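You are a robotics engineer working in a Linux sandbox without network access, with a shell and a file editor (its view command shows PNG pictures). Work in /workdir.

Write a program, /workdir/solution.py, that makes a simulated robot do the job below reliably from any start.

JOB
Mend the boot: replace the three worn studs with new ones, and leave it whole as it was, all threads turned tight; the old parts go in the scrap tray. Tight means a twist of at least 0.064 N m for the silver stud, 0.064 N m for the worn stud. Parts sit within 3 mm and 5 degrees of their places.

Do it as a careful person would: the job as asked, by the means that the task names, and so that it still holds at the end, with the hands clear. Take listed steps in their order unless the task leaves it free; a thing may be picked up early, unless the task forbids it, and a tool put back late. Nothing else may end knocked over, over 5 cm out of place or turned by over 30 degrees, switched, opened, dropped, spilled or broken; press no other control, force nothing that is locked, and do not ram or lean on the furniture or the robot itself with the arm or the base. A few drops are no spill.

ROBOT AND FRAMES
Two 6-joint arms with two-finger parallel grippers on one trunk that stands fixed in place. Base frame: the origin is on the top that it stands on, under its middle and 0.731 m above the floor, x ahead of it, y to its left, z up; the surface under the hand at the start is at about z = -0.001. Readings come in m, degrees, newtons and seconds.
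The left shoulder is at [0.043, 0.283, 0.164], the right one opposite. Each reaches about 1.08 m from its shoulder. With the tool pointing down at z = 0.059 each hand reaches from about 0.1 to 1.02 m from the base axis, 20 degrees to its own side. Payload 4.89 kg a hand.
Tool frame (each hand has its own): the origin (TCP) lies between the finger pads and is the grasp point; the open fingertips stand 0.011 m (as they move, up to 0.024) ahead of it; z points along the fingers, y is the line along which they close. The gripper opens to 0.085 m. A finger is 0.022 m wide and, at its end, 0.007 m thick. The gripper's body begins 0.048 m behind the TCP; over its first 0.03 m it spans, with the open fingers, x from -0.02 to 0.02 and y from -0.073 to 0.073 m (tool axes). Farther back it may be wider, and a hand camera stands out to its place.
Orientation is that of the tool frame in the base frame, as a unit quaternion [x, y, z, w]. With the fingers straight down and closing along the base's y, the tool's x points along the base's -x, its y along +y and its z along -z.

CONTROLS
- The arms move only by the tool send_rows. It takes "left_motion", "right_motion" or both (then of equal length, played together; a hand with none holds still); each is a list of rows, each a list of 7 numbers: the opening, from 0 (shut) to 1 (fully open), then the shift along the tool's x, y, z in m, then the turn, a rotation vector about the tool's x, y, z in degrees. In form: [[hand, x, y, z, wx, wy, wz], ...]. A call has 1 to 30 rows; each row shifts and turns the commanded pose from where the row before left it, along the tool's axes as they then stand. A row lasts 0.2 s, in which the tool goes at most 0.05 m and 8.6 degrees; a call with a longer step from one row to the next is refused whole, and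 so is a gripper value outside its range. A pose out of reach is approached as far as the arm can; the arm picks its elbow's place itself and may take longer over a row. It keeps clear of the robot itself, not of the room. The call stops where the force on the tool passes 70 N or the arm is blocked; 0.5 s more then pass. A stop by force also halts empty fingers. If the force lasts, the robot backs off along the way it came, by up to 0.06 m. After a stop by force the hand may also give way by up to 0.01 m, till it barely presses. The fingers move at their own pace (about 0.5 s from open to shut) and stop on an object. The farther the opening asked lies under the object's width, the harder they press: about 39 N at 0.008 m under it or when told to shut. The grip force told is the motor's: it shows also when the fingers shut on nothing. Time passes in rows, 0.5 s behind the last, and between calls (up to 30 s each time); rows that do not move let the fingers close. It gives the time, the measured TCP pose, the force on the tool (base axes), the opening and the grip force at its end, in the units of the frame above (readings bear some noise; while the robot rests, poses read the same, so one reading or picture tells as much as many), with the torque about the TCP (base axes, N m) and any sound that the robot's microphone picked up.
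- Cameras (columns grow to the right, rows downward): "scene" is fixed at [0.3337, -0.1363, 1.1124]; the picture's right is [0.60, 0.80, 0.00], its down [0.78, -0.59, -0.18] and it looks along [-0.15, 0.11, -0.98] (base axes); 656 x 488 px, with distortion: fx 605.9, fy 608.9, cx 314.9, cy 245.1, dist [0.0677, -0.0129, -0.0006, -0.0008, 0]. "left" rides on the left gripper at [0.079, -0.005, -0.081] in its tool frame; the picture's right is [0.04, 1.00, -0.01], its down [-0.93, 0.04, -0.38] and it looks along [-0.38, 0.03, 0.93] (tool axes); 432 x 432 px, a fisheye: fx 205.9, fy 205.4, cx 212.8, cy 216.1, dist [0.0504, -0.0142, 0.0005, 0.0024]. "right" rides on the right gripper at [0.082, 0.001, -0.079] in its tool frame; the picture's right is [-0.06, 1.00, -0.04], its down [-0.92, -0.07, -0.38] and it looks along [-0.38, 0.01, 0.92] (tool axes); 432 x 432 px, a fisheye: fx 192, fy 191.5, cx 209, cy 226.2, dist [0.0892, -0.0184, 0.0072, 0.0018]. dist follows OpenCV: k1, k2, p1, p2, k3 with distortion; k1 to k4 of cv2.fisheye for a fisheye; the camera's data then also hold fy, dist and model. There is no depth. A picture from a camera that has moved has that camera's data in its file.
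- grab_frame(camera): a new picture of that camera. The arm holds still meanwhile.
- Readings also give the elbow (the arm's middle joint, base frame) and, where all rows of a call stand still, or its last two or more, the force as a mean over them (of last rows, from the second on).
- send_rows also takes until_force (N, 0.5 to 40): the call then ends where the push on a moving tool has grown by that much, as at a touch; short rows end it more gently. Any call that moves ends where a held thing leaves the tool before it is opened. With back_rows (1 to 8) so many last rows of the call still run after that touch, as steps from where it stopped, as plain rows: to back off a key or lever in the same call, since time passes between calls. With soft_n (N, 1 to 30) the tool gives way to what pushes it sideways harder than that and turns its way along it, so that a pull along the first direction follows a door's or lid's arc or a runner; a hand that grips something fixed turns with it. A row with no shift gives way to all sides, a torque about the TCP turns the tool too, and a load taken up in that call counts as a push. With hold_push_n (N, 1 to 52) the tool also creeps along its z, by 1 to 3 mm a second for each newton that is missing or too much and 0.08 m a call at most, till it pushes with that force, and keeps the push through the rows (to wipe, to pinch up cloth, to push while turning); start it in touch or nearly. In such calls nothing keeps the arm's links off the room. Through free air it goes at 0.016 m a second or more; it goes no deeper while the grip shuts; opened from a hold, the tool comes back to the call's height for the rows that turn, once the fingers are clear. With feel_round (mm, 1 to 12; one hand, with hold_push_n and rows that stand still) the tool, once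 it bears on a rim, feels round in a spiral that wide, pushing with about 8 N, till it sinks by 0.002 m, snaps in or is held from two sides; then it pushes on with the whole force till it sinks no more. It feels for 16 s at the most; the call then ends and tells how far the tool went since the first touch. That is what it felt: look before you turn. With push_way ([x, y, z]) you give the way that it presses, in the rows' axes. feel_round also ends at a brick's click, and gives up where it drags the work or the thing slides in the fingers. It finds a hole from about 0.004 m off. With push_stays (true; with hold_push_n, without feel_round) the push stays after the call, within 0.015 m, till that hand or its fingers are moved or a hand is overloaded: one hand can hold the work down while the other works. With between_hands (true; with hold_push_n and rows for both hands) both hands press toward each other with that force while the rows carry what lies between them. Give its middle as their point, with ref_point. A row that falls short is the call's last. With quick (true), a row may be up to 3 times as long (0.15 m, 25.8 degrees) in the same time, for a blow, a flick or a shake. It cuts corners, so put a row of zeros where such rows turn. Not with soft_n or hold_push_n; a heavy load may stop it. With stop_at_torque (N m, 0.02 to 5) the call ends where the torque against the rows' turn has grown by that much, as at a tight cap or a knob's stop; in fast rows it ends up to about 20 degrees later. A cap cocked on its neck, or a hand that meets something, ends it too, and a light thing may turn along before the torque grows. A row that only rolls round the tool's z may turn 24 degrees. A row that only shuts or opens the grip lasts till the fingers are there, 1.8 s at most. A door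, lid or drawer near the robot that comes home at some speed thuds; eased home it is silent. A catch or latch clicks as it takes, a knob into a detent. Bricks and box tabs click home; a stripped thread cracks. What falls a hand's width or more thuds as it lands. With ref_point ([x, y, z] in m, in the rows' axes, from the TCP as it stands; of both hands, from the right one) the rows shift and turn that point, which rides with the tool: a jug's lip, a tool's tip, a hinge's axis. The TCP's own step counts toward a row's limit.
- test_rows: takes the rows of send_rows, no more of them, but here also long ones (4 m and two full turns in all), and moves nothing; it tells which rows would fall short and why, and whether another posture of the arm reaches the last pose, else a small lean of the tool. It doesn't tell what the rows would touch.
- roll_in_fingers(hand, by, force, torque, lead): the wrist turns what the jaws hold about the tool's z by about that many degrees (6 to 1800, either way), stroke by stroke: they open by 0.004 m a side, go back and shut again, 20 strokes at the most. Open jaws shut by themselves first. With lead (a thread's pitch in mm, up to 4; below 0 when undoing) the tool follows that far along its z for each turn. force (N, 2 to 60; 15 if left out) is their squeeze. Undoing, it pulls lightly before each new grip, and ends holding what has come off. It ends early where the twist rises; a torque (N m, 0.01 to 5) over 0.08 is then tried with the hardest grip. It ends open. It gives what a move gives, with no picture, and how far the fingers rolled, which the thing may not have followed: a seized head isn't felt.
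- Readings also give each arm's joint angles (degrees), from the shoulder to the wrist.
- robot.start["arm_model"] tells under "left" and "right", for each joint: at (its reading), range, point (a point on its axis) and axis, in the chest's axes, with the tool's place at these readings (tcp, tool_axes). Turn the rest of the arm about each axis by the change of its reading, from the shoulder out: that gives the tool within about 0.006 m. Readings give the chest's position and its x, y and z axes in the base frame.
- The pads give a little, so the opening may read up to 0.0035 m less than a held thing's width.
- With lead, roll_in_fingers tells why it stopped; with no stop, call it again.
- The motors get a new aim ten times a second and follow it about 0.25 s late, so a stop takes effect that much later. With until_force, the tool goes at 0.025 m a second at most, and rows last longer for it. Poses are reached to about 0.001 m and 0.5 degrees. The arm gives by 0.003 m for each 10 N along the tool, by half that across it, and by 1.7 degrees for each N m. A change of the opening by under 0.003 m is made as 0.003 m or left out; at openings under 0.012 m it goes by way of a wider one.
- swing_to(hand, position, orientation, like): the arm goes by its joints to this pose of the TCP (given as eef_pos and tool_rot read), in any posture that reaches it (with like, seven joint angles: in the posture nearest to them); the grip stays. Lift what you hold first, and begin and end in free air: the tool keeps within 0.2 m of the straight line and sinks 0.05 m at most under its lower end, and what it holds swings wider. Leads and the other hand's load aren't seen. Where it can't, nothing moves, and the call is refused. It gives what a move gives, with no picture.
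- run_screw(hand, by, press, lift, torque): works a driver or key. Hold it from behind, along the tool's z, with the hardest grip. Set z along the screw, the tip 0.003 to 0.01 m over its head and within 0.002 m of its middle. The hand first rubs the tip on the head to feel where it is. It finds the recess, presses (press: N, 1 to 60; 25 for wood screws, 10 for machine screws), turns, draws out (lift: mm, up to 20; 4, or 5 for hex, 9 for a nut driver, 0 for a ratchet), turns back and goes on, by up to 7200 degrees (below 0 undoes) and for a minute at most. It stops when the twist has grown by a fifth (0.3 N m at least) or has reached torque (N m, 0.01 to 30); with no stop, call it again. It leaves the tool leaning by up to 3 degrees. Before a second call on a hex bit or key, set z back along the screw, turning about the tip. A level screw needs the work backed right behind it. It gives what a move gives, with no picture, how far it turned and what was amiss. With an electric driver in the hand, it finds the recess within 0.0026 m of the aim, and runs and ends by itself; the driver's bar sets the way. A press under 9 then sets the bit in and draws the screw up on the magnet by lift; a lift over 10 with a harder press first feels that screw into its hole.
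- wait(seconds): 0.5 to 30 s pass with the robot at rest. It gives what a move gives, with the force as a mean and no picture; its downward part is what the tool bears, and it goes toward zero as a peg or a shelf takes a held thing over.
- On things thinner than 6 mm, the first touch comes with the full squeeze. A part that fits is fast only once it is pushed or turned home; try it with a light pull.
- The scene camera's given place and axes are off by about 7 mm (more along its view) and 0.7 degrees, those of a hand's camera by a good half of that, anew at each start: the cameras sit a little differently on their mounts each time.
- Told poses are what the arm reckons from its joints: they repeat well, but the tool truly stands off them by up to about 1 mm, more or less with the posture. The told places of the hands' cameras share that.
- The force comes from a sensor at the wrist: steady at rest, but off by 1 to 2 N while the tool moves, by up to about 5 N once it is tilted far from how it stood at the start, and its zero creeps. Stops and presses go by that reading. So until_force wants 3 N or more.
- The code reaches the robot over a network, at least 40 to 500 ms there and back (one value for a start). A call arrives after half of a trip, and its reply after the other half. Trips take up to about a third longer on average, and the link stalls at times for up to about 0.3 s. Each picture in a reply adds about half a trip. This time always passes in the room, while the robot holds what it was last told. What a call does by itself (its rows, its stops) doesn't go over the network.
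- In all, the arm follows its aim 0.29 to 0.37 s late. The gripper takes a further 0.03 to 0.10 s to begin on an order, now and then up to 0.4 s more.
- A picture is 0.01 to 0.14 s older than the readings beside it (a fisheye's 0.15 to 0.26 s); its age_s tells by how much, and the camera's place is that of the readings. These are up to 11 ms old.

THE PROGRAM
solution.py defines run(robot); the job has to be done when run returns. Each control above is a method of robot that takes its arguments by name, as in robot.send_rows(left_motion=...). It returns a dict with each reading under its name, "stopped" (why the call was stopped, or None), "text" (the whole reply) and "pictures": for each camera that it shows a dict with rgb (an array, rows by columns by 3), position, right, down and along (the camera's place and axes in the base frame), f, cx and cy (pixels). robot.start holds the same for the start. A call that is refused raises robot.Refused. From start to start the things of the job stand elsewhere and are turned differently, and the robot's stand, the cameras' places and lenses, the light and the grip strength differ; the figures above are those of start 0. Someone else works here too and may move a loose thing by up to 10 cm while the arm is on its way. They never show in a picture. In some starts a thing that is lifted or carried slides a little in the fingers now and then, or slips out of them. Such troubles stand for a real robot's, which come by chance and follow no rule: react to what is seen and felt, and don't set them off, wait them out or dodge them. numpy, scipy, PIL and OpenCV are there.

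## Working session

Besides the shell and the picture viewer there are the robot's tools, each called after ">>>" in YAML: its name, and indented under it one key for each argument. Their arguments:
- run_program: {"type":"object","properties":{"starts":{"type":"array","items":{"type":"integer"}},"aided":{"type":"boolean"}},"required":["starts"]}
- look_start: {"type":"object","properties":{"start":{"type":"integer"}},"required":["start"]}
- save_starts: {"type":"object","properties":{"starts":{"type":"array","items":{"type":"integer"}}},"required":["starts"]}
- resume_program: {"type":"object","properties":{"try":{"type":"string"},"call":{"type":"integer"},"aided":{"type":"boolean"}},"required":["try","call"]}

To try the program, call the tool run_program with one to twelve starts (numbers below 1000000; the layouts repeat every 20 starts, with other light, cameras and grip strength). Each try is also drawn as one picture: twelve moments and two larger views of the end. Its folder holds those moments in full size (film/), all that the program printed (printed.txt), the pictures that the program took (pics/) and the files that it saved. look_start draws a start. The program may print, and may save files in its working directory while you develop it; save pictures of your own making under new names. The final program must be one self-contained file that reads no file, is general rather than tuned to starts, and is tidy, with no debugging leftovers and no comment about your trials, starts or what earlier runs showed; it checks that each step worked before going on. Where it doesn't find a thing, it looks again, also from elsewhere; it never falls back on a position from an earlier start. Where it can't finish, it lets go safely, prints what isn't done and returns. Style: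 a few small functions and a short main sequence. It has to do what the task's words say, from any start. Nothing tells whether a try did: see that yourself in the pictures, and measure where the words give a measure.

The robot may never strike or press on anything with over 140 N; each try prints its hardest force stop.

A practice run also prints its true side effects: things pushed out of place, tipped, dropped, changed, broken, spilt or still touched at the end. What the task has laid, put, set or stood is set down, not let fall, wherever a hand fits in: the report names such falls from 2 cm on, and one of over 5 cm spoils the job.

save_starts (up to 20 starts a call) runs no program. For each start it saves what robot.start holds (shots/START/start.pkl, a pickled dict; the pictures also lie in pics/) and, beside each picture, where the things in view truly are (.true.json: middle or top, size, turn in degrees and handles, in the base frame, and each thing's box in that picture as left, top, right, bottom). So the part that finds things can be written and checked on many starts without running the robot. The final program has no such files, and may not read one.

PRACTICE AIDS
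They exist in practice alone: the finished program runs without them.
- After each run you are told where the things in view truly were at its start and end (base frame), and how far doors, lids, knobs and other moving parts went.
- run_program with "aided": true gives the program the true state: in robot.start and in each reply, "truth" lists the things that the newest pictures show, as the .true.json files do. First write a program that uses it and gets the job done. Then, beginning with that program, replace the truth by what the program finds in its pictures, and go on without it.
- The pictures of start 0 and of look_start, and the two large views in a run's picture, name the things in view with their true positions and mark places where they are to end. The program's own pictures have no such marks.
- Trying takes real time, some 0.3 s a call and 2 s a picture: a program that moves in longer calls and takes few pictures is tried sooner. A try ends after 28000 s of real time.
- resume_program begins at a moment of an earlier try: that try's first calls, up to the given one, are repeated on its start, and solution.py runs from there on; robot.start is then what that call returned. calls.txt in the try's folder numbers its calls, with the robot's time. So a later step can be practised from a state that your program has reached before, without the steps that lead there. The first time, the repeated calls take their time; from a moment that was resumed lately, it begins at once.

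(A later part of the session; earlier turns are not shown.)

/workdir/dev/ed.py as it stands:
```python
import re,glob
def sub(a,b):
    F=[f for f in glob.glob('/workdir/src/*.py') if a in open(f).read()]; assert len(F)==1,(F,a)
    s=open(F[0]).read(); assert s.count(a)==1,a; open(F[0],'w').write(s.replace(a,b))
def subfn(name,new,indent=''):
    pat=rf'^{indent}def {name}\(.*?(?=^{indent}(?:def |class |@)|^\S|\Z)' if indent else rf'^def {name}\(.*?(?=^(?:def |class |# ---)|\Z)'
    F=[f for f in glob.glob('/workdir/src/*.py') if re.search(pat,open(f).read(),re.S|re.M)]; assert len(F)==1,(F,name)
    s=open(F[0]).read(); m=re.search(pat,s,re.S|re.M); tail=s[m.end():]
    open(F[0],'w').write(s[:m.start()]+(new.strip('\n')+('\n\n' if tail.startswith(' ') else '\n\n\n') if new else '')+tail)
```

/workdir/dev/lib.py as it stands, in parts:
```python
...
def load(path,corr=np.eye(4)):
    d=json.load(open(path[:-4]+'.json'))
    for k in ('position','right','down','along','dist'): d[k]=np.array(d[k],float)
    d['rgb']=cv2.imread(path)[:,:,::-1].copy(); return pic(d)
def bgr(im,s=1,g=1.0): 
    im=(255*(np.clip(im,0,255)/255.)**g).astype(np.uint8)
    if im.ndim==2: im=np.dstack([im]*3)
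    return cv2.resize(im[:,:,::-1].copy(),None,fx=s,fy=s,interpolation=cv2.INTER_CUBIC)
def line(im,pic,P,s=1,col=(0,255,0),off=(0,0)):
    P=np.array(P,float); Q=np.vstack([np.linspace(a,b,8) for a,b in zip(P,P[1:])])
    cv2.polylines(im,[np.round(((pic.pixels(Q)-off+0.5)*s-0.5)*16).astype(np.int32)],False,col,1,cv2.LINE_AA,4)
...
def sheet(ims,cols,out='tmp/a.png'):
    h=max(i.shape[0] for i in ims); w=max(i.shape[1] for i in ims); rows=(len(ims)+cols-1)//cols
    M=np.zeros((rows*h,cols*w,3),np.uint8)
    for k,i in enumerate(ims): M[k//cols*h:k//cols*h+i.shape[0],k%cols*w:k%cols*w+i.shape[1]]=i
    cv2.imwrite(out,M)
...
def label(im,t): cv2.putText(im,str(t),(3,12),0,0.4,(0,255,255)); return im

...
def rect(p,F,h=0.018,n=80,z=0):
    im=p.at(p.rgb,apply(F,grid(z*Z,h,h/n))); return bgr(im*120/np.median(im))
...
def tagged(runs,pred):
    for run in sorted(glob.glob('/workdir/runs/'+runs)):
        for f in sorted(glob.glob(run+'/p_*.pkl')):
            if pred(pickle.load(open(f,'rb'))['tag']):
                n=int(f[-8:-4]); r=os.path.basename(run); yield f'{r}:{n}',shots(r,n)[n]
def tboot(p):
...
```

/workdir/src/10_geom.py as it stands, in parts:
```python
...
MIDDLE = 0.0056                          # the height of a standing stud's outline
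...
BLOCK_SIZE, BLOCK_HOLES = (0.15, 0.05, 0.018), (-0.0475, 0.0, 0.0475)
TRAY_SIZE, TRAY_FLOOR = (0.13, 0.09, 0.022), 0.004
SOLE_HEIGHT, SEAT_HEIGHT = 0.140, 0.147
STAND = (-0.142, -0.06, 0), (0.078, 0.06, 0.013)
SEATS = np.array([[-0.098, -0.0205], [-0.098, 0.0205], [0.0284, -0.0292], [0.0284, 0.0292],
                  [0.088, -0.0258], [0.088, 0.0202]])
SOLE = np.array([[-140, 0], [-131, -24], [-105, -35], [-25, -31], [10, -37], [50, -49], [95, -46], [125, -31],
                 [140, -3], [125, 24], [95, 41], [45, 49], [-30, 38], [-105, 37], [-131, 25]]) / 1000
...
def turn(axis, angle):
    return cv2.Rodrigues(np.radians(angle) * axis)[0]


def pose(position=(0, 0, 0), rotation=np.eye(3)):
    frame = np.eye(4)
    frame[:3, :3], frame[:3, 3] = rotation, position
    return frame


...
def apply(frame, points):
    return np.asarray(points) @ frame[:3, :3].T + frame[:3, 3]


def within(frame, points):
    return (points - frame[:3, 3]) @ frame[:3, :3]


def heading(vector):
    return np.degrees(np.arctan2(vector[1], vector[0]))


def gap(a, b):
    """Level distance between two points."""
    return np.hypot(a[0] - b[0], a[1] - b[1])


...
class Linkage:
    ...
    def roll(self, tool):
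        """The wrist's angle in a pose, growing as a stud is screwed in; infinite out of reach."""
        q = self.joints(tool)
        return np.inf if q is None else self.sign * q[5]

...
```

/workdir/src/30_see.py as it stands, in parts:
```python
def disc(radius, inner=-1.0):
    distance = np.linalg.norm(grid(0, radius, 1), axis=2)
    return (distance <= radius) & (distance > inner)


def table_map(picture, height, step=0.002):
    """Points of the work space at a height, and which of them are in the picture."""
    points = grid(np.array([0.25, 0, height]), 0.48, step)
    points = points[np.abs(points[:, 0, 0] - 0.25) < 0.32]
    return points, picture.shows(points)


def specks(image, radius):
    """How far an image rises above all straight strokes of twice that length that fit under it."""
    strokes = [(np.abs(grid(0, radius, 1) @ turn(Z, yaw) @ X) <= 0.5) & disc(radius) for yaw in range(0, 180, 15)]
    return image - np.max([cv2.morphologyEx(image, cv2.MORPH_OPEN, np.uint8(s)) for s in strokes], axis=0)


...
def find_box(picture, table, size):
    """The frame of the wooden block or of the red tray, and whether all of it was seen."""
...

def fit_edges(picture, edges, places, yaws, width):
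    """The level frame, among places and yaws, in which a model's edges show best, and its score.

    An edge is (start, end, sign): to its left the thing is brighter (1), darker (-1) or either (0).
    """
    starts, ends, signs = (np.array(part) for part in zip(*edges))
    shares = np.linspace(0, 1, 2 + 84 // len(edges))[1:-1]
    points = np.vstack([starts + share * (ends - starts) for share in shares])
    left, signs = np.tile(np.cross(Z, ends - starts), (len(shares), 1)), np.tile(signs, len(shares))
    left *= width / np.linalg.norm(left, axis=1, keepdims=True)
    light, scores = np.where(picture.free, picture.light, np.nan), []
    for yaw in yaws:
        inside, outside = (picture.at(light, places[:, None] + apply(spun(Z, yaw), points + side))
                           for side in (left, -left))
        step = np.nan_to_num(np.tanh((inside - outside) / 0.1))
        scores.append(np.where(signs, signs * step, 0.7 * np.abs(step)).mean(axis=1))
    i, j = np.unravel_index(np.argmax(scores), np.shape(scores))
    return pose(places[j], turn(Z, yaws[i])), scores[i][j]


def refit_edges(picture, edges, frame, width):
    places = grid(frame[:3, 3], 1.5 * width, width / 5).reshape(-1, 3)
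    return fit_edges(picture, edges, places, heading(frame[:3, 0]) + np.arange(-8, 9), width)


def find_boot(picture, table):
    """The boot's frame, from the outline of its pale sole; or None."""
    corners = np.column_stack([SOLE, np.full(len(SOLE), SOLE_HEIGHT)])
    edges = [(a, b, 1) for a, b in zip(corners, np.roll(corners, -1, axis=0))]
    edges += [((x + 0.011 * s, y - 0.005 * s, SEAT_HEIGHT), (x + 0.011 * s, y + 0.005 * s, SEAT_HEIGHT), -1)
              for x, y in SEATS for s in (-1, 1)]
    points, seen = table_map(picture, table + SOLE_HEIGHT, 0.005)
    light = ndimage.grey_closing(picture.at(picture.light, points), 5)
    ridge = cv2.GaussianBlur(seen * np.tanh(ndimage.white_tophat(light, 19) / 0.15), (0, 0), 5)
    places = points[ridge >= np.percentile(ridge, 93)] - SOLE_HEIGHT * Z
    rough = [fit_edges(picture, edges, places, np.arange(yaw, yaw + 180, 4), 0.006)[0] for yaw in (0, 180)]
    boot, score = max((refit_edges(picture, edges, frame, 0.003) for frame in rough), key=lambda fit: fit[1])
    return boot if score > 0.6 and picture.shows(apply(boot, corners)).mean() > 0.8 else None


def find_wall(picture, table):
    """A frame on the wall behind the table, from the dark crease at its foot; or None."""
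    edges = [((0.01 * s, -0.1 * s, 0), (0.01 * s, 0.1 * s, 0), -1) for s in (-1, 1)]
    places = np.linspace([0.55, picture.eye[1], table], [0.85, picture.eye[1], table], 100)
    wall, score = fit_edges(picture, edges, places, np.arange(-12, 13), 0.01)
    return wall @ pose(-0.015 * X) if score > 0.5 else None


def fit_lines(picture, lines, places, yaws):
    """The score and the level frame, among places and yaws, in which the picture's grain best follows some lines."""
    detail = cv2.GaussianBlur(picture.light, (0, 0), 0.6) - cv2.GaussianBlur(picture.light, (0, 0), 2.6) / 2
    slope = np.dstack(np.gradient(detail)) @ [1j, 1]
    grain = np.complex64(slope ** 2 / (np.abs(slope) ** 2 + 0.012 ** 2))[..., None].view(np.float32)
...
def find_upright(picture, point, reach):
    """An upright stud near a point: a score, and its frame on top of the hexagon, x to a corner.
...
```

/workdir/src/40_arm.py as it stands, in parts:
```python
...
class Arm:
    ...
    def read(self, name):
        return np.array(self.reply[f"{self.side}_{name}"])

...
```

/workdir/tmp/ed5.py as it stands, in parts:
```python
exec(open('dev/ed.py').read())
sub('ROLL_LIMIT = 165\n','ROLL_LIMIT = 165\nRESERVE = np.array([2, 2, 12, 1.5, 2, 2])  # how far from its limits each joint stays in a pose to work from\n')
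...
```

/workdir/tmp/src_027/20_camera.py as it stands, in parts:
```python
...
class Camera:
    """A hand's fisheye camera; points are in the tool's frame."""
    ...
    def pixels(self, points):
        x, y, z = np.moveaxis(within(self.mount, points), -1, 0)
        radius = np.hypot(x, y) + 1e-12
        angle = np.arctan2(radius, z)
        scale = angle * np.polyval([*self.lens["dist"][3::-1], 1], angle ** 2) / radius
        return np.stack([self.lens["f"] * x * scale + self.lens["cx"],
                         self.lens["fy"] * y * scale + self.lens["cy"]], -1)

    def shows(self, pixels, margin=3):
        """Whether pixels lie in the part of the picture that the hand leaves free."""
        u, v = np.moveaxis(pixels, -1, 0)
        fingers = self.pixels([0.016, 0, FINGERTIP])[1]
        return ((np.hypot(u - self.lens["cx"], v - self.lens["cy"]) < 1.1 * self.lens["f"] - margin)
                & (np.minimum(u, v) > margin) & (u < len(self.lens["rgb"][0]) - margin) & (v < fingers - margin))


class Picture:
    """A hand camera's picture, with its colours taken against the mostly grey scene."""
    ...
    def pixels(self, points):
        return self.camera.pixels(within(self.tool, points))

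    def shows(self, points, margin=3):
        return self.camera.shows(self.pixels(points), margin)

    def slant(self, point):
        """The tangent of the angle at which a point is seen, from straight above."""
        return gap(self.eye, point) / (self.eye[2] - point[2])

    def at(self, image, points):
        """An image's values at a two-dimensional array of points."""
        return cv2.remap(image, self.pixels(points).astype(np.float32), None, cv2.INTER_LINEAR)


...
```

View /workdir/tmp/a.png

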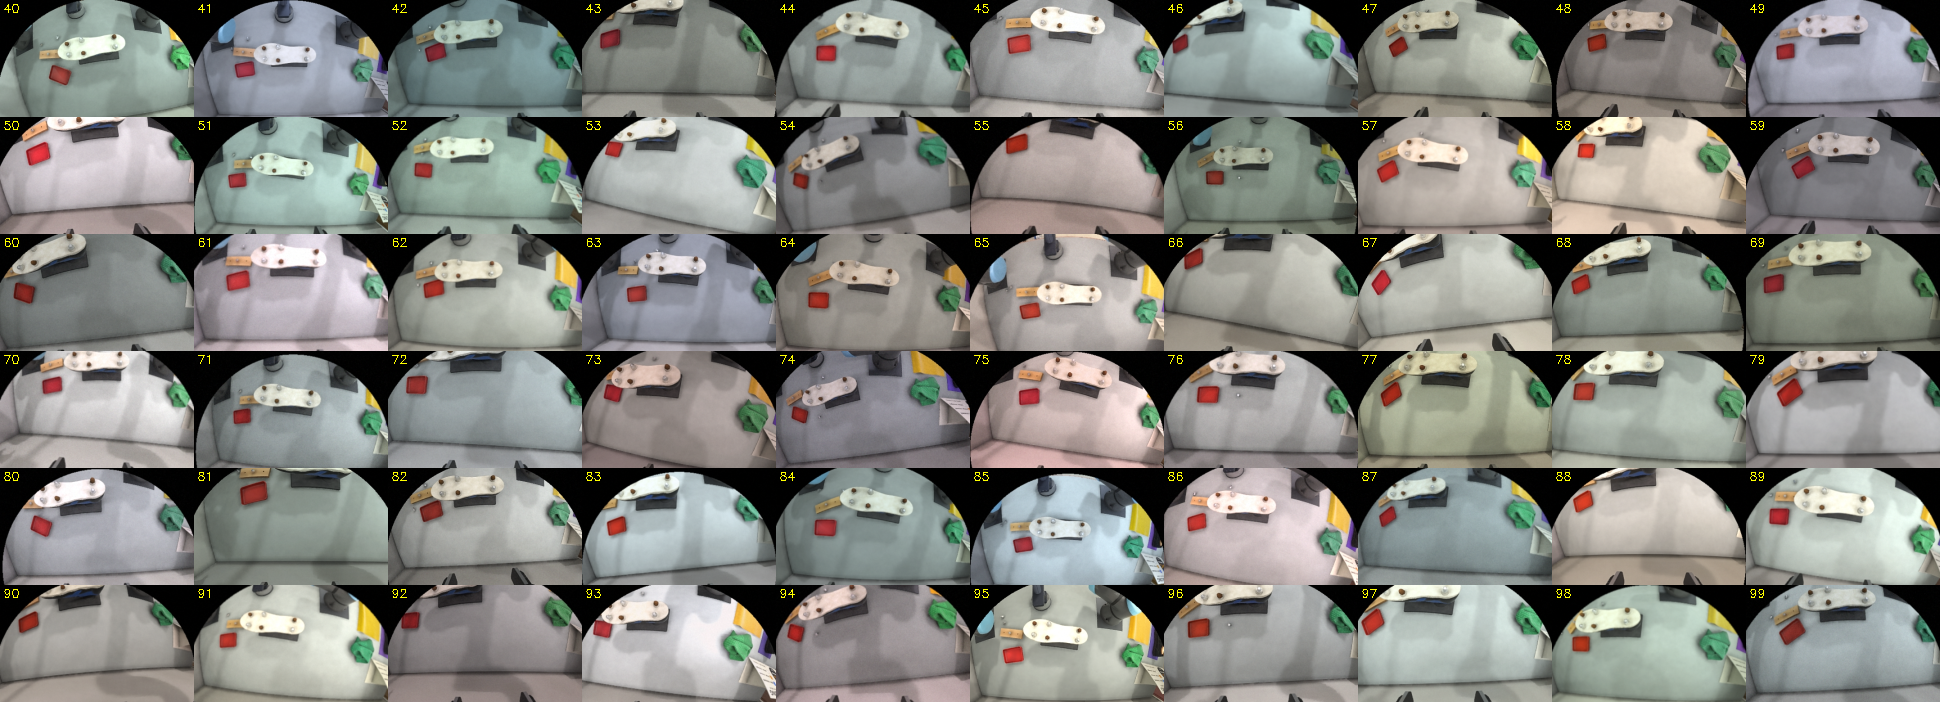

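```bash
cd /workdir && sed -n 572,604p runs/035_start21/log.txt | grep picture | head -3; cat > tmp/s1.py <<'E'
exec(open('dev/lib.py').read())
ims=[]
L=list(tagged('035_start21',lambda t:'survey' in t))
print(len(L))
for name,p in L[2:14]:
    z=tboot(p); h=-0.005
    b=find_boot(p,h); print(name,b is not None,[find_box(p,h,s)[1] for s in (TRAY_SIZE,BLOCK_SIZE)])
    ims.append(label(bgr(p.rgb)[:280],name))
sheet(ims,4)
E
python3 tmp/s1.py
```

```text
  #566 picture survey/take_stock
  #570 picture survey/take_stock
  #574 picture survey/take_stock
69
035_start21:566 False [np.True_, np.False_]
035_start21:570 False [np.True_, np.True_]
035_start21:574 False [False, np.False_]
035_start21:578 False [np.False_, np.True_]
035_start21:582 False [np.True_, np.True_]
035_start21:586 False [np.True_, False]
035_start21:590 False [False, False]
035_start21:594 False [np.True_, np.True_]
035_start21:598 False [False, False]
035_start21:602 False [np.False_, False]
035_start21:606 False [np.False_, np.True_]
035_start21:610 False [False, False]
```

View /workdir/tmp/a.png

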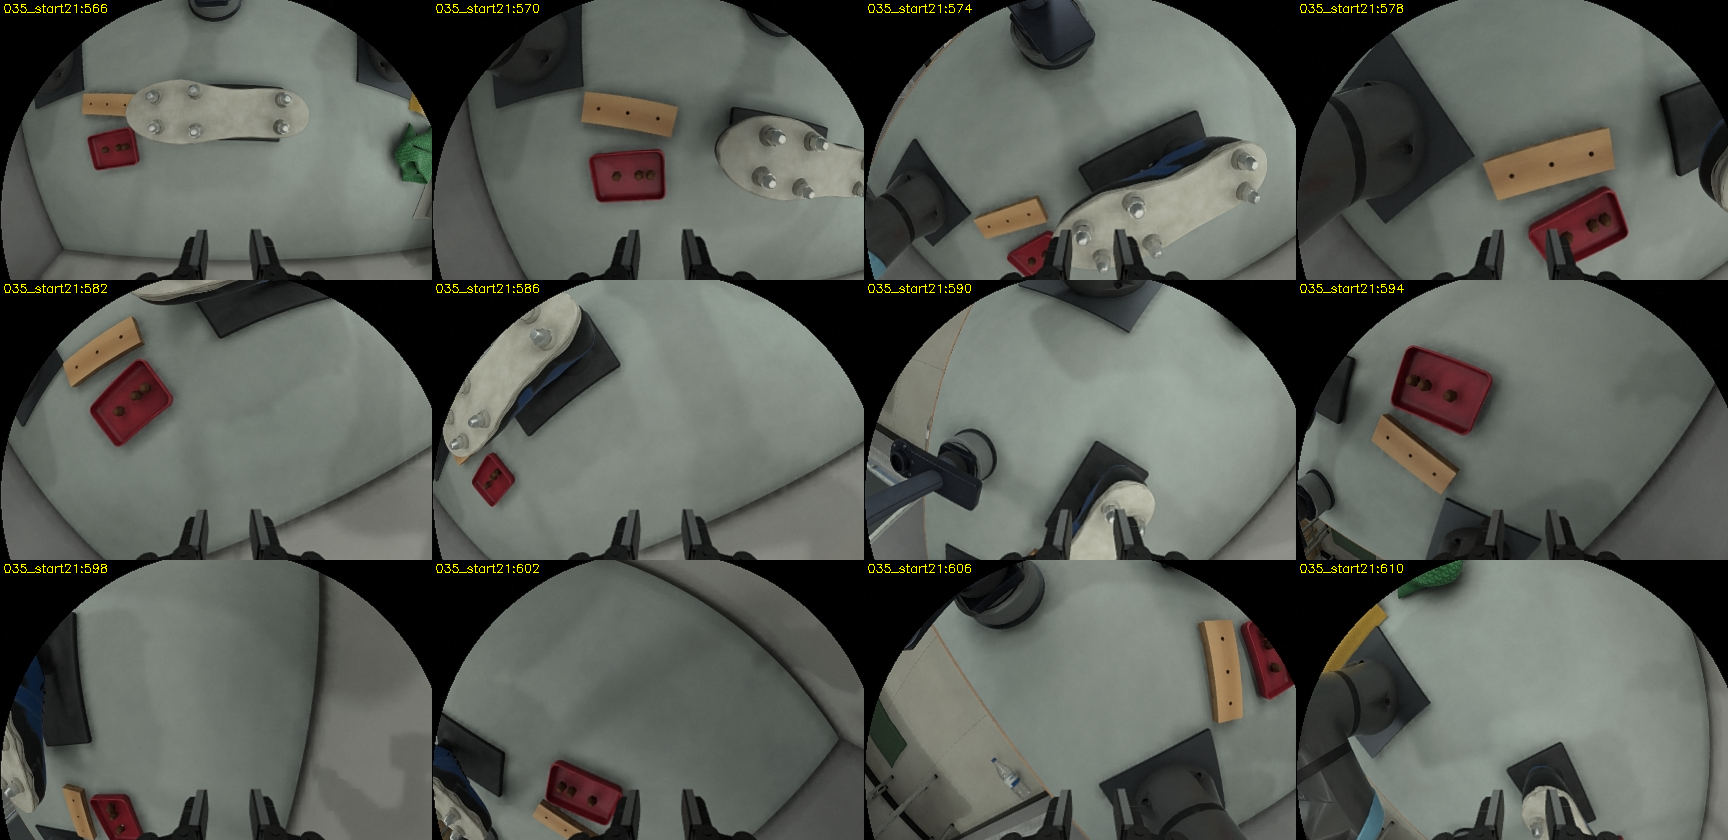

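```bash
cd /workdir && cat > tmp/mkboot.py <<'E'
exec(open('dev/lib.py').read())
out=[]
corners=np.column_stack([SEATS,np.full(6,SEAT_HEIGHT)])
for run in sorted(glob.glob('runs/03[2-5]_*')):
    r=os.path.basename(run); boot=None; L=[]
    for name,p in tagged(r,lambda t:t.startswith(('survey','sight_worn','search'))):
        b=tboot(p)
        if b is not None and boot is None and any(t['name']=='worn stud' and t['centre'][2]>0.1 for t in p.truth): boot=b
        if p.eye[2]>0.29: L.append((name,p))
    if boot is None: continue
    if len(L)>14: L=L[:5]+L[5::len(L)//8]
    for name,p in L:
        out.append((name,dict(p.camera.lens,rgb=cv2.imencode('.png',p.camera.lens['rgb'])[1]),p.tool,p.camera.mount,boot))
pickle.dump(out,open('data/boots.pkl','wb')); print(len(out))
E
python3 tmp/mkboot.py; cat >> dev/lib.py <<'E'
def dataset(which):
    for name,lens,tool,mount,t in pickle.load(open(f'/workdir/data/{which}.pkl','rb')):
        rgb=cv2.imdecode(lens['rgb'],1); c=Camera(dict(lens,rgb=rgb),tool); c.mount=mount; p=Picture(rgb,c,tool); p.rgb=rgb.astype(np.float32); yield name,p,t
E
cat > tmp/b1.py <<'E'
exec(open('dev/lib.py').read())
ims=[]
for name,p,b in dataset('boots'):
    if name in ('035_start34:10','035_start21:566','035_start21:10') or (name.startswith('035_start16') and len(ims)<3):
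        points,seen=table_map(p,-0.005+SEAT_HEIGHT+MIDDLE)
        light=p.at(p.light,points)
        slope=np.hypot(*np.gradient(cv2.GaussianBlur(light,(0,0),0.6)))
        busy=np.tanh(slope/0.04)
        sp=specks(light,6)+specks(-light,6)
        ims+=[bgr(p.at(p.rgb,points)[60:260,100:380],2),bgr(255*busy[60:260,100:380],2),bgr(255*np.tanh(sp/0.1)[60:260,100:380],2)]
sheet(ims,3)
E
python3 tmp/b1.py
```

```text
234
```

View /workdir/tmp/a.png

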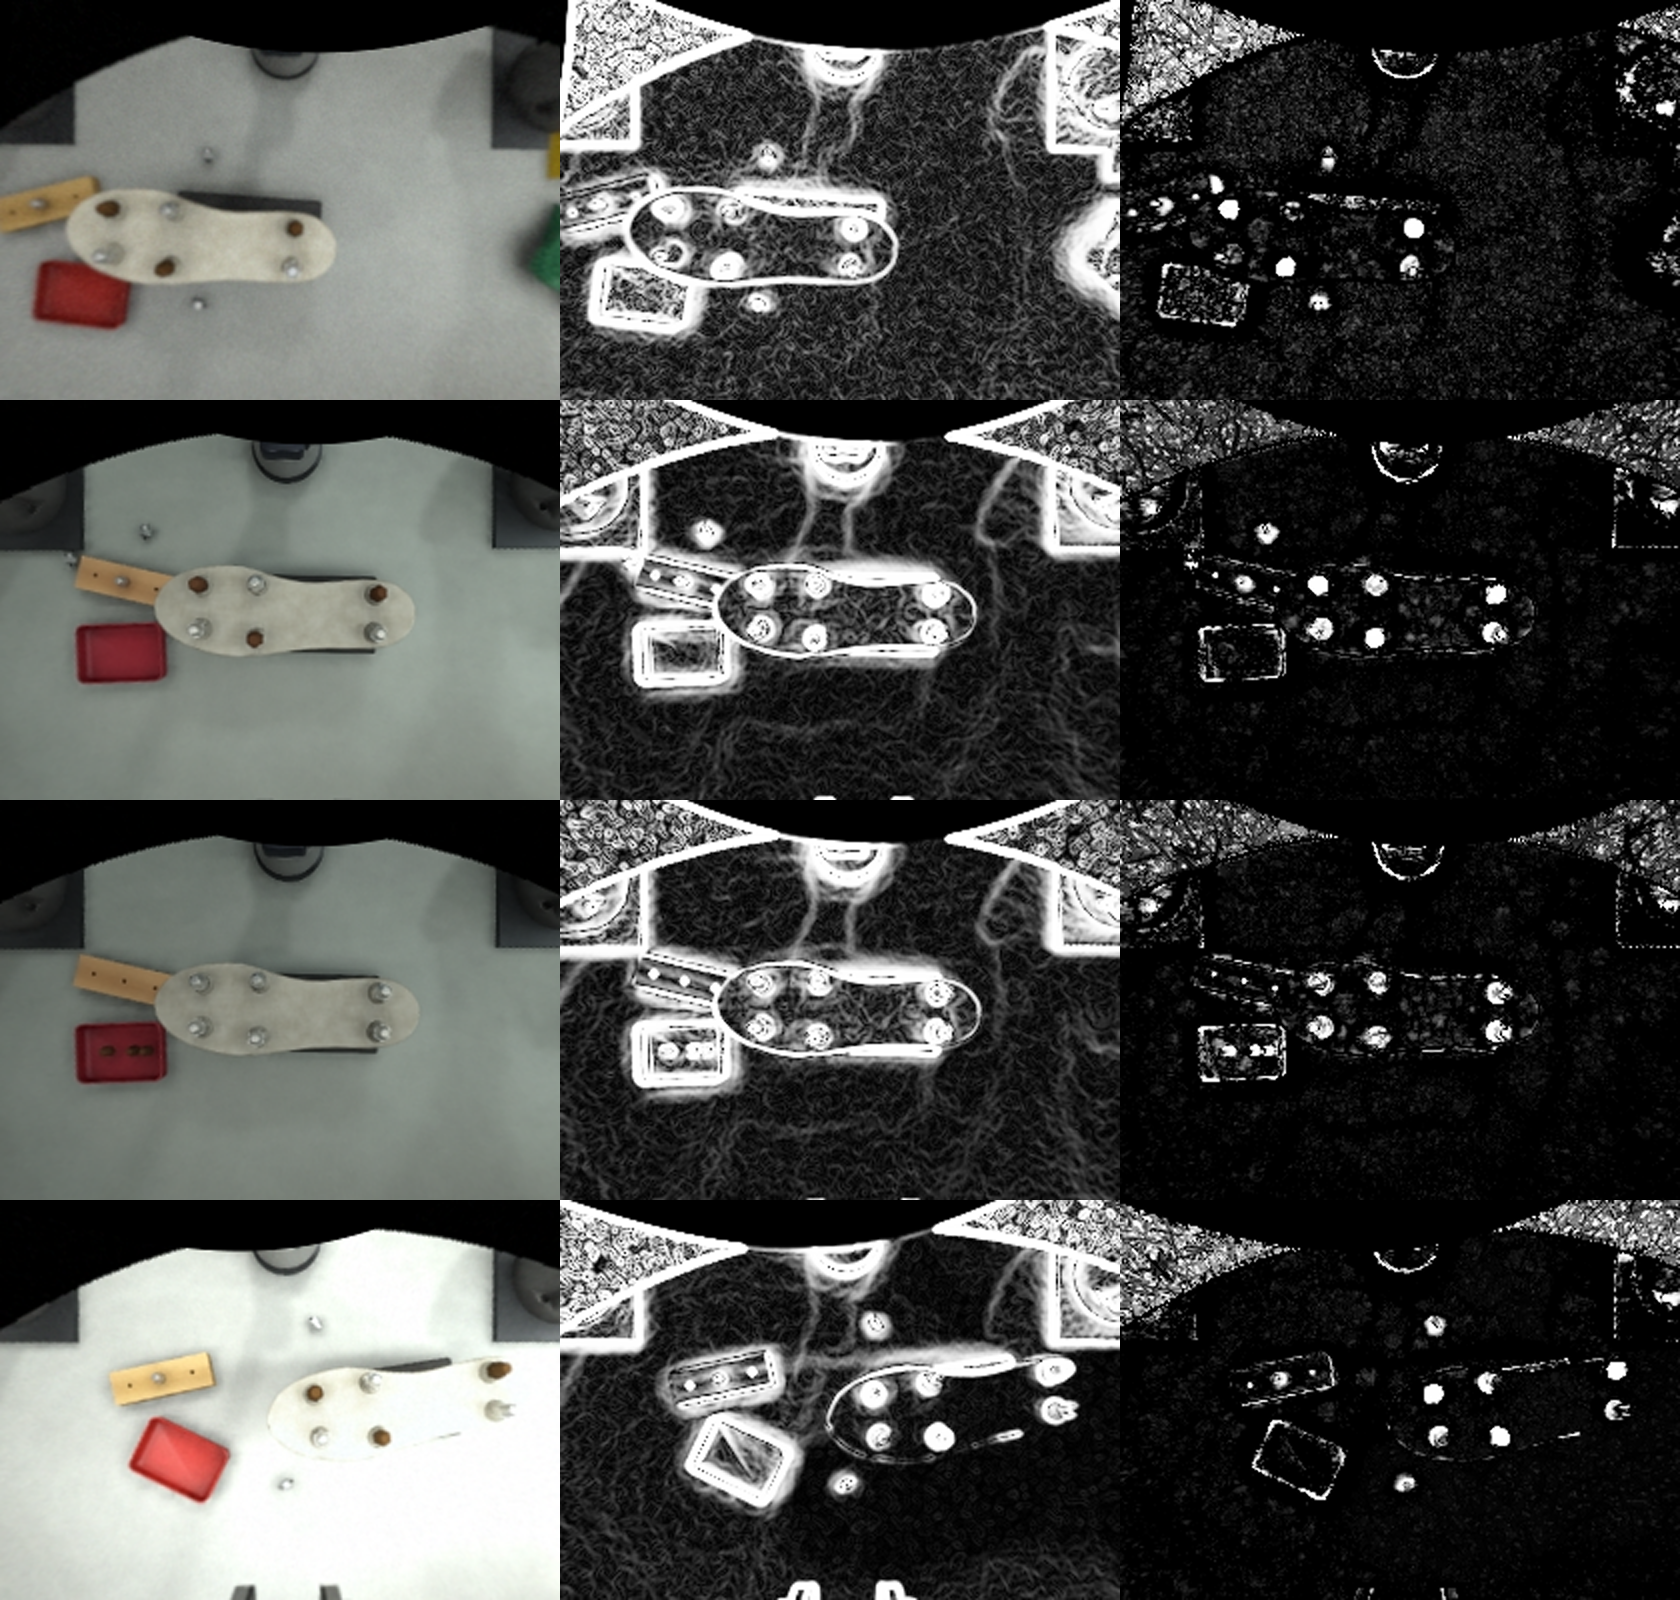

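```bash
cd /workdir && cp -r src tmp/src_035 && cat > tmp/e.py <<'E'
exec(open('dev/ed.py').read())
subfn('refit_edges','')
subfn('fit_edges','')
subfn('find_boot','''
def find_boot(picture, table):
    """The boot's frame, from the pattern of its six seats on the plain, pale sole; or None."""
    def sampled(image, offsets, yaw):
        shifts = np.round(offsets @ turn(Z, -yaw)[:2, :2] / 0.002).astype(int)
        return np.array([np.roll(image, -shift, (0, 1)) for shift in shifts])

    points, seen = table_map(picture, table + SEAT_HEIGHT + 0.003)
    light = cv2.GaussianBlur(picture.at(picture.light, points), (0, 0), 0.7)
    busy = cv2.filter2D(np.tanh(np.hypot(*np.gradient(light)) / 0.03), -1, disc(5) / disc(5).sum())
    seat, plain, fits = busy * seen, (1 - busy) * (seen & (light > -0.25)), []
    for yaw in np.arange(0, 360, 1.5):
        seats, sole = sampled(seat, SEATS, yaw), sampled(plain, BARE_SOLE, yaw)
        score = (seats.mean(axis=0) + seats.min(axis=0)) / 2 + sole.mean(axis=0) - 1
        fits.append((score.max(), pose([*points.reshape(-1, 3)[score.argmax(), :2], table], turn(Z, yaw))))
    score, boot = max(fits, key=first)
    find_boot.last = score, boot  # DEBUG
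    return boot if score > 0.35 else None
''')
subfn('find_wall','''
def find_wall(picture, table):
    """A frame on the wall behind the table, from the dark crease at its foot; or None."""
    strips = np.linspace(-0.1 * Y, 0.1 * Y, 42) + np.outer([0, -0.02, 0.02], X)[:, None]
    light, fits = np.where(picture.free, picture.light, np.nan), []
    for x, yaw in itertools.product(np.arange(0.55, 0.85, 0.003), range(-12, 13)):
        wall = pose([x, picture.eye[1], table], turn(Z, yaw))
        crease, *sides = picture.at(light, apply(wall, strips))
        fits.append((np.nan_to_num(np.tanh((sides - crease) / 0.1)).mean(), wall))
    score, wall = max(fits, key=first)
    return wall @ pose(-0.015 * X) if score > 0.5 else None
''')
sub('''SOLE = np.array([[-140, 0]''','''BARE_SOLE = np.array([[-124, 0], [-65, -15], [-65, 15], [-40, 0], [-15, -12], [-10, 20], [10, 0], [45, 0], [58, -28],
                      [58, 25], [65, 0], [118, -3]]) / 1000
SOLE = np.array([[-140, 0]''')
E
python3 tmp/e.py; cat > tmp/b2.py <<'E'
exec(open('dev/lib.py').read())
import time
R=[];t0=time.time()
for name,p,b in dataset('boots'):
    find_boot(p,-0.005); s,f=find_boot.last
    S=np.c_[SEATS,np.full(6,SEAT_HEIGHT)]; e=np.linalg.norm((apply(f,S)-apply(b,S))[:,:2],axis=1).max()
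    vis=p.shows(apply(b,S)).all(); R.append((name,s,e,vis,p.slant(apply(b,SEAT_HEIGHT*Z))))
print((time.time()-t0)/len(R))
good=[r for r in R if r[2]<0.015]; bad=[r for r in R if r[2]>=0.015]
print(len(good),len(bad))
print('low good',[(r[0][4:],round(float(r[1]),2),round(r[4],1)) for r in sorted(good,key=lambda r:r[1])[:12]])
print('high bad',[(r[0][4:],round(float(r[1]),2),round(r[2],3),bool(r[3])) for r in sorted(bad,key=lambda r:-r[1])[:12]])
print('missed',[(r[0][4:],round(float(r[1]),2),round(r[4],1)) for r in bad if r[3]])
print(np.percentile([r[2] for r in good],[50,90,100]))
E
python3 tmp/b2.py | sed 's/np.float64//g'
```

```text
0.41834982134338117
124 110
low good [('start4:46', 0.43, (0.6)), ('start16:10', 0.47, (0.4)), ('start16:465', 0.47, (0.4)), ('start16:735', 0.48, (0.4)), ('start16:752', 0.48, (0.4)), ('start16:706', 0.49, (0.4)), ('start16:10', 0.5, (0.4)), ('start21:856', 0.51, (0.1)), ('start16:26', 0.51, (0.4)), ('start21:30', 0.52, (0.4)), ('start16:26', 0.53, (0.4)), ('start21:10', 0.53, (0.1))]
high bad [('start8:30', 0.58, (0.016), False), ('start29:46', 0.48, (0.236), False), ('start1:50', 0.44, (0.016), False), ('start39:38', 0.44, (0.348), False), ('start38:38', 0.43, (0.363), False), ('start20:38', 0.41, (0.303), False), ('start3:38', 0.41, (0.323), False), ('start25:94', 0.4, (0.327), False), ('start20:94', 0.4, (0.315), False), ('start39:30', 0.39, (0.02), False), ('start33:94', 0.39, (0.323), False), ('start34:194', 0.39, (0.197), False)]
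missed []
[0.0065 0.0099 0.015 ]
```

```bash
cd /workdir && cat > tmp/b3.py <<'E'
exec(open('dev/lib.py').read())
ims=[]
for name,p,b in dataset('boots'):
    if name[4:] in ('start29:46','start39:38','start38:38','start20:38','start25:94','start34:194','start4:46','start16:465'):
        find_boot(p,-0.005); s,f=find_boot.last; im=bgr(p.rgb)
        line(im,p,apply(f,np.c_[SOLE,np.full(len(SOLE),SOLE_HEIGHT)]))
        for q in p.pixels(apply(f,np.c_[SEATS,np.full(6,SEAT_HEIGHT)])): cv2.circle(im,tuple(q.round().astype(int)),4,(0,0,255))
        ims.append(label(im[:290],f'{name} {s:.2f}'))
sheet(ims,4)
E
python3 tmp/b3.py
```

```text
(no output)
```

View /workdir/tmp/a.png

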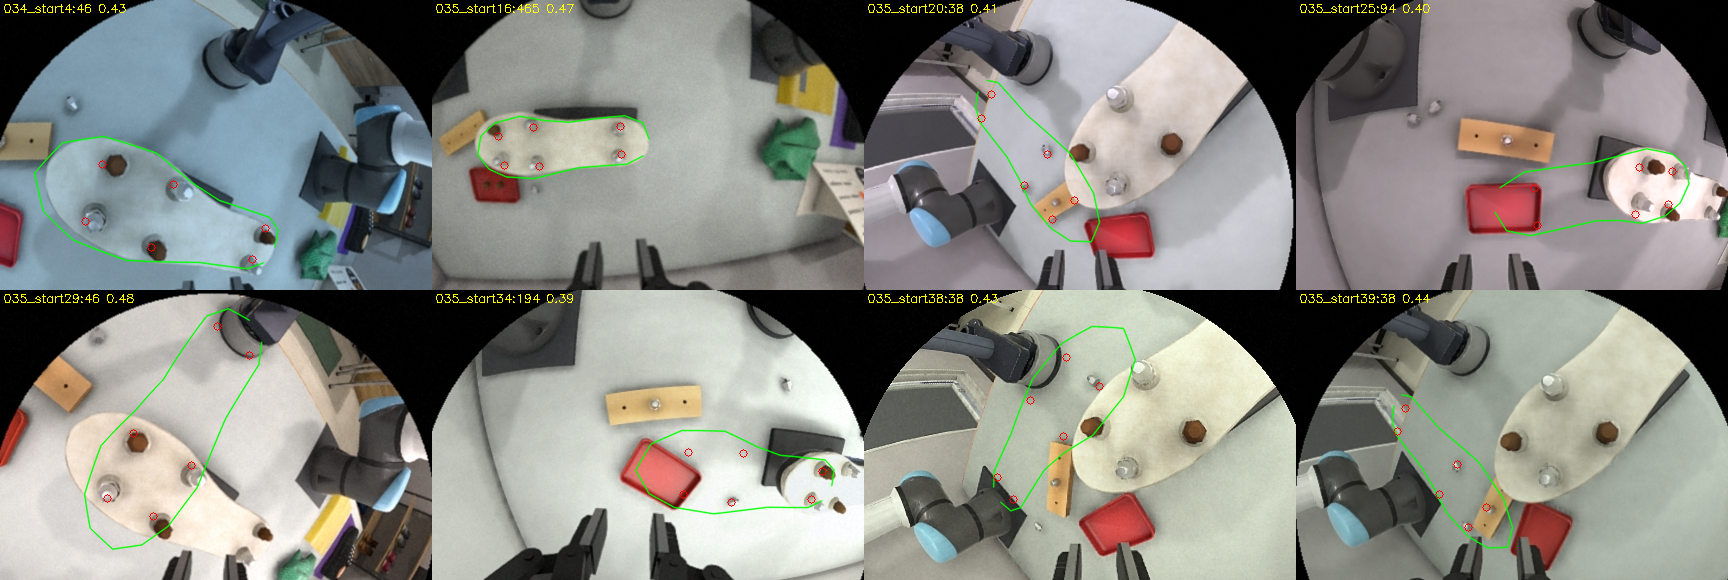

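```bash
cd /workdir && cat > tmp/e.py <<'E'
exec(open('dev/ed.py').read())
subfn('find_boot','''
def find_boot(picture, table):
    """The boot's frame, from the pattern of its six seats on the plain, pale sole; or None."""
    def match(image, offsets, yaw):
        shifts = np.round(offsets @ turn(Z, -yaw)[:2, :2] / 0.002).astype(int)
        values = np.array([np.roll(image, -shift, (0, 1)) for shift in shifts])
        return (values.mean(axis=0) + values.min(axis=0)) / 2

    points, seen = table_map(picture, table + SEAT_HEIGHT + 0.003)
    light = cv2.GaussianBlur(picture.at(picture.light, points), (0, 0), 0.7)
    busy = np.tanh(np.hypot(*np.gradient(light)) / 0.03)
    seat = seen * cv2.filter2D(busy, -1, disc(5) / disc(5).sum())
    plain, fits = cv2.GaussianBlur((1 - busy) * (seen & (light > -0.25)), (0, 0), 1.5), []
    for yaw in np.arange(0, 360, 1.5):
        score = match(seat, SEATS, yaw) + match(plain, BARE_SOLE, yaw) - 1
        fits.append((score.max(), pose([*points.reshape(-1, 3)[score.argmax(), :2], table], turn(Z, yaw))))
    score, boot = max(fits, key=first)
    find_boot.last = score, boot  # DEBUG
    return boot if score > 0.35 else None
''')
sub('''[[-124, 0], [-65, -15], [-65, 15], [-40, 0], [-15, -12], [-10, 20], [10, 0], [45, 0], [58, -28],
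                      [58, 25], [65, 0], [118, -3]]''','''[[-122, 0], [-65, -15], [-65, 15], [-40, -15], [-40, 20], [-15, -15], [-10, 22], [10, 0], [30, 0],
                      [58, -28], [58, 0], [58, 28], [116, -3]]''')
E
python3 tmp/e.py; python3 tmp/b2.py | sed 's/np.float64//g'
```

```text
0.7051750757755377
123 111
low good [('start4:46', 0.3, (0.6)), ('start21:856', 0.45, (0.1)), ('start16:735', 0.45, (0.4)), ('start16:10', 0.46, (0.4)), ('start16:465', 0.46, (0.4)), ('start16:752', 0.46, (0.4)), ('start21:566', 0.47, (0.1)), ('start21:22', 0.47, (0.0)), ('start16:706', 0.47, (0.4)), ('start4:574', 0.48, (0.2)), ('start30:30', 0.48, (0.6)), ('start8:46', 0.48, (0.6))]
high bad [('start8:30', 0.54, (0.016), False), ('start4:42', 0.5, (0.017), True), ('start1:50', 0.34, (0.016), False), ('start20:38', 0.26, (0.313), False), ('start39:30', 0.22, (0.02), False), ('start25:46', 0.21, (0.239), False), ('start29:46', 0.2, (0.236), False), ('start6:46', 0.19, (0.231), False), ('start31:30', 0.19, (0.169), False), ('start4:30', 0.18, (0.24), False), ('start29:38', 0.18, (0.313), False), ('start3:30', 0.17, (0.253), False)]
missed [('start4:42', 0.5, (0.2))]
[0.0076 0.0115 0.015 ]
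```

```bash
cd /workdir && cat > tmp/b4.py <<'E'
exec(open('dev/lib.py').read())
R=[]
for name,p,b in dataset('boots'):
    if int(name.split(':')[1])<70 or 'start34' in name: continue
    f=find_boot(p,b[2,3])
    if f is None: continue
    bb=tboot(p); b=b if bb is None else bb
    S=np.c_[SEATS,np.full(6,SEAT_HEIGHT)]; e=np.linalg.norm((apply(f,S)-apply(b,S))[:,:2],axis=1).max()
    R.append((e,np.abs(apply(f-b,STAND)).max(),*within(b,f[:3,3])[:2]))
print(len(R),np.percentile(R,[10,50,90,100],axis=0))
E
python3 tmp/b4.py; grep -B6 'Setback' runs/035_start16/log.txt | cut -c1-200; grep ' seat ' runs/035_start16/log.txt
```

```text
  #448 t=794.3/727 l10 {'until_force': 3.5} p=[0.2834, -0.3956, 0.0385] F=[-3.1, -1.9, 1.3] Tz=-0.14 w=0.0152 gf=20.6 j6=55.7 STOP
  hop 18 [-1.1  1.9  2.3]
  #449 t=795.2/728 l1  p=[0.2836, -0.3954, 0.0424] F=[-3.0, -1.6, 0.1] Tz=-0.13 w=0.0152 gf=20.4 j6=55.8
  #450 t=796.8/729 l10 {'until_force': 3.5} p=[0.2822, -0.3915, 0.0386] F=[-2.5, -1.1, 1.8] Tz=-0.1 w=0.0152 gf=19.8 j6=56.6 STOP
  hop 19 [-1.4 -2.3  2.4]
  #451 t=797.8/730 l1  p=[0.282, -0.3914, 0.0427] F=[-2.7, -1.7, -0.6] Tz=-0.14 w=0.0152 gf=20.1 j6=56.7
Setback: the stud did not find the hole in the block
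--
  #720 t=1238.9/1111 l6  p=[0.4057, -0.1155, 0.2127] F=[-0.15, 0.39, 0.16] Tz=-0.01 w=0.0304 gf=0.0 j6=45.4
  #722 picture inspect_seat/take_stock
  seat 3 0.2 [0.0014 0.0002 0.009 ] 28 0.0 False
  #724 t=1242.5/1114 l6  p=[0.3473, -0.1719, 0.2128] F=[-0.6, 0.2, 0.18] Tz=-0.01 w=0.0304 gf=0.1 j6=52.8
  #726 picture inspect_seat/take_stock
  seat 4 0.05 [ 0.0015 -0.0004  0.009 ] 42 0.0 False
Setback: a seat of the boot was not seen
--
  #737 t=1256.9/1124 l7  p=[0.3634, 0.0136, 0.2121] F=[0.27, 0.18, -0.25] Tz=0.01 w=0.0304 gf=0.0 j6=38.3
  #739 picture inspect_seat/take_stock
  seat 0 0.17 [ 0.0015 -0.0003  0.009 ] 35 0.0 False
  #741 t=1260.3/1126 l5  p=[0.4047, 0.0118, 0.2121] F=[-0.29, 0.17, 0.36] Tz=-0.01 w=0.0304 gf=0.0 j6=35.7
  #743 picture inspect_seat/take_stock
  seat 1 0.07 [ 0.0013 -0.0002  0.009 ] 58 0.0 False
Setback: a seat of the boot was not seen
  seat 0 0.91 [0.0002 0.0002 0.009 ] 30 0.0 True
  seat 1 0.17 [0.0005 0.0006 0.009 ] 17 0.0 False
  seat 2 0.14 [0.001  0.0009 0.009 ] 26 0.0 False
  seat 3 0.89 [-0.0003  0.0004  0.009 ] 32 0.0 True
  seat 4 0.89 [0.     0.0001 0.009 ] 31 0.0 True
  seat 5 0.11 [0.0002 0.0005 0.009 ] 33 0.0 False
  seat 0 0.88 [ 0.0003 -0.0005  0.009 ] 31 0.0 True
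  seat 0 0.54 [ 0.0001 -0.0004  0.009 ] 27 1.69 False
  seat 3 0.87 [ 0.0004 -0.0003  0.009 ] 30 0.0 True
  seat 3 0.57 [ 0.0006 -0.0003  0.009 ] 39 1.19 False
  seat 0 0.23 [ 0.0018 -0.0001  0.009 ] 2 0.0 False
  seat 1 0.23 [ 0.0015 -0.0002  0.009 ] 4 0.0 False
  seat 2 0.29 [0.0015 0.0003 0.009 ] 37 0.0 False
  seat 3 0.19 [0.0012 0.0002 0.009 ] 29 0.0 False
  seat 4 0.89 [ 0.001 -0.001  0.009] 31 0.0 True
  seat 5 0.29 [0.0007 0.0001 0.009 ] 27 0.0 False
  seat 4 0.88 [ 0.0008 -0.0011  0.009 ] 30 0.0 True
  seat 4 0.65 [ 0.0008 -0.0005  0.009 ] 43 1.44 False
  seat 1 0.21 [ 0.0015 -0.0006  0.009 ] 24 0.0 False
  seat 2 0.21 [0.0026 0.0001 0.009 ] 33 0.0 False
  seat 5 0.21 [ 0.0018 -0.0006  0.009 ] 33 0.0 False
  seat 0 0.16 [ 0.0013 -0.0005  0.009 ] 28 0.0 False
  seat 1 0.22 [ 0.0012 -0.0004  0.009 ] 42 0.0 False
  seat 2 0.17 [0.0019 0.0003 0.009 ] 29 0.0 False
  seat 3 0.2 [0.0014 0.0002 0.009 ] 28 0.0 False
  seat 4 0.05 [ 0.0015 -0.0004  0.009 ] 42 0.0 False
Setback: a seat of the boot was not seen
  seat 0 0.17 [ 0.0015 -0.0003  0.009 ] 35 0.0 False
  seat 1 0.07 [ 0.0013 -0.0002  0.009 ] 58 0.0 False
Setback: a seat of the boot was not seen
  seat 0 0.19 [ 0.0012 -0.0005  0.009 ] 42 0.0 False
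  seat 1 0.22 [ 0.0012 -0.0002  0.009 ] 56 0.0 False
  seat 2 0.16 [0.0018 0.0007 0.009 ] 27 0.0 False
  seat 3 0.18 [0.0011 0.0006 0.009 ] 25 0.0 False
  seat 4 0.09 [ 0.0016 -0.0002  0.009 ] 20 0.0 False
  seat 5 0.12 [ 0.0013 -0.0001  0.009 ] 29 0.0 FalseTraceback (most recent call last):
  File "/workdir/tmp/b4.py", line 7, in <module>
    bb=tboot(p); b=b if bb is None else bb
  File "<string>", line 100, in tboot
AttributeError: 'Picture' object has no attribute 'truth'
```

```bash
cd /workdir && sed -i '/bb=tboot/d' tmp/b4.py; python3 tmp/b4.py; cat > tmp/mkup.py <<'E'
exec(open('dev/lib.py').read())
out=[]
for name,p in tagged(sys.argv[1],lambda t:t.startswith(('inspect_seat','inspect_hole'))):
    T=[t for t in p.truth if t['name'].endswith('stud') and gap(t['centre'],p.eye)<0.02 and t['tilt']<15]
    if T: out.append((name,dict(p.camera.lens,rgb=cv2.imencode('.png',p.camera.lens['rgb'])[1]),p.tool,p.camera.mount,T[0]))
pickle.dump(out,open('data/upright.pkl','wb')); print(len(out))
E
python3 tmp/mkup.py '03[2-5]_*'; cat > tmp/u1.py <<'E'
exec(open('dev/lib.py').read())
R=[]
for name,p,t in dataset('upright'):
    if t['name']!='silver stud': continue
    c=np.array([*t['centre'][:2],t['foot_top_z'][0]+0.015])
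    s,f=find_upright(p,c+[0.001,0.0012,0],0.006)
    dy=(heading(f[:3,0])-t['yaw'])%60-30
    R.append((s,gap(f[:3,3],c)*1000,abs(dy),name,label(rect(p,pose(c),0.014,60),f'{name[9:]} {s:.2f} {dy:.0f}')))
A=np.array([r[:3] for r in R]); print(len(A),np.percentile(A,[0,5,50,95,99,100],axis=0))
sheet([r[4] for r in sorted(R,key=first)[:24]]+[r[4] for r in sorted(R,key=lambda r:-r[2])[:12]]+[r[4] for r in sorted(R,key=lambda r:-r[1])[:12]],12)
E
python3 tmp/u1.py
```

```text
44 [[ 0.0044  0.004  -0.0001 -0.0036]
 [ 0.0068  0.0065  0.0019  0.0003]
 [ 0.0098  0.0114  0.0054  0.0057]
 [ 0.0138  0.0129  0.0097  0.0067]]
694
498 [[ 0.0521  0.      0.    ]
 [ 0.1872  0.1414  0.    ]
 [ 0.3634  0.6325  2.    ]
 [ 0.597   1.118  10.15  ]
 [ 0.6408  1.3001 26.03  ]
 [ 0.7112  1.4142 29.    ]]
```

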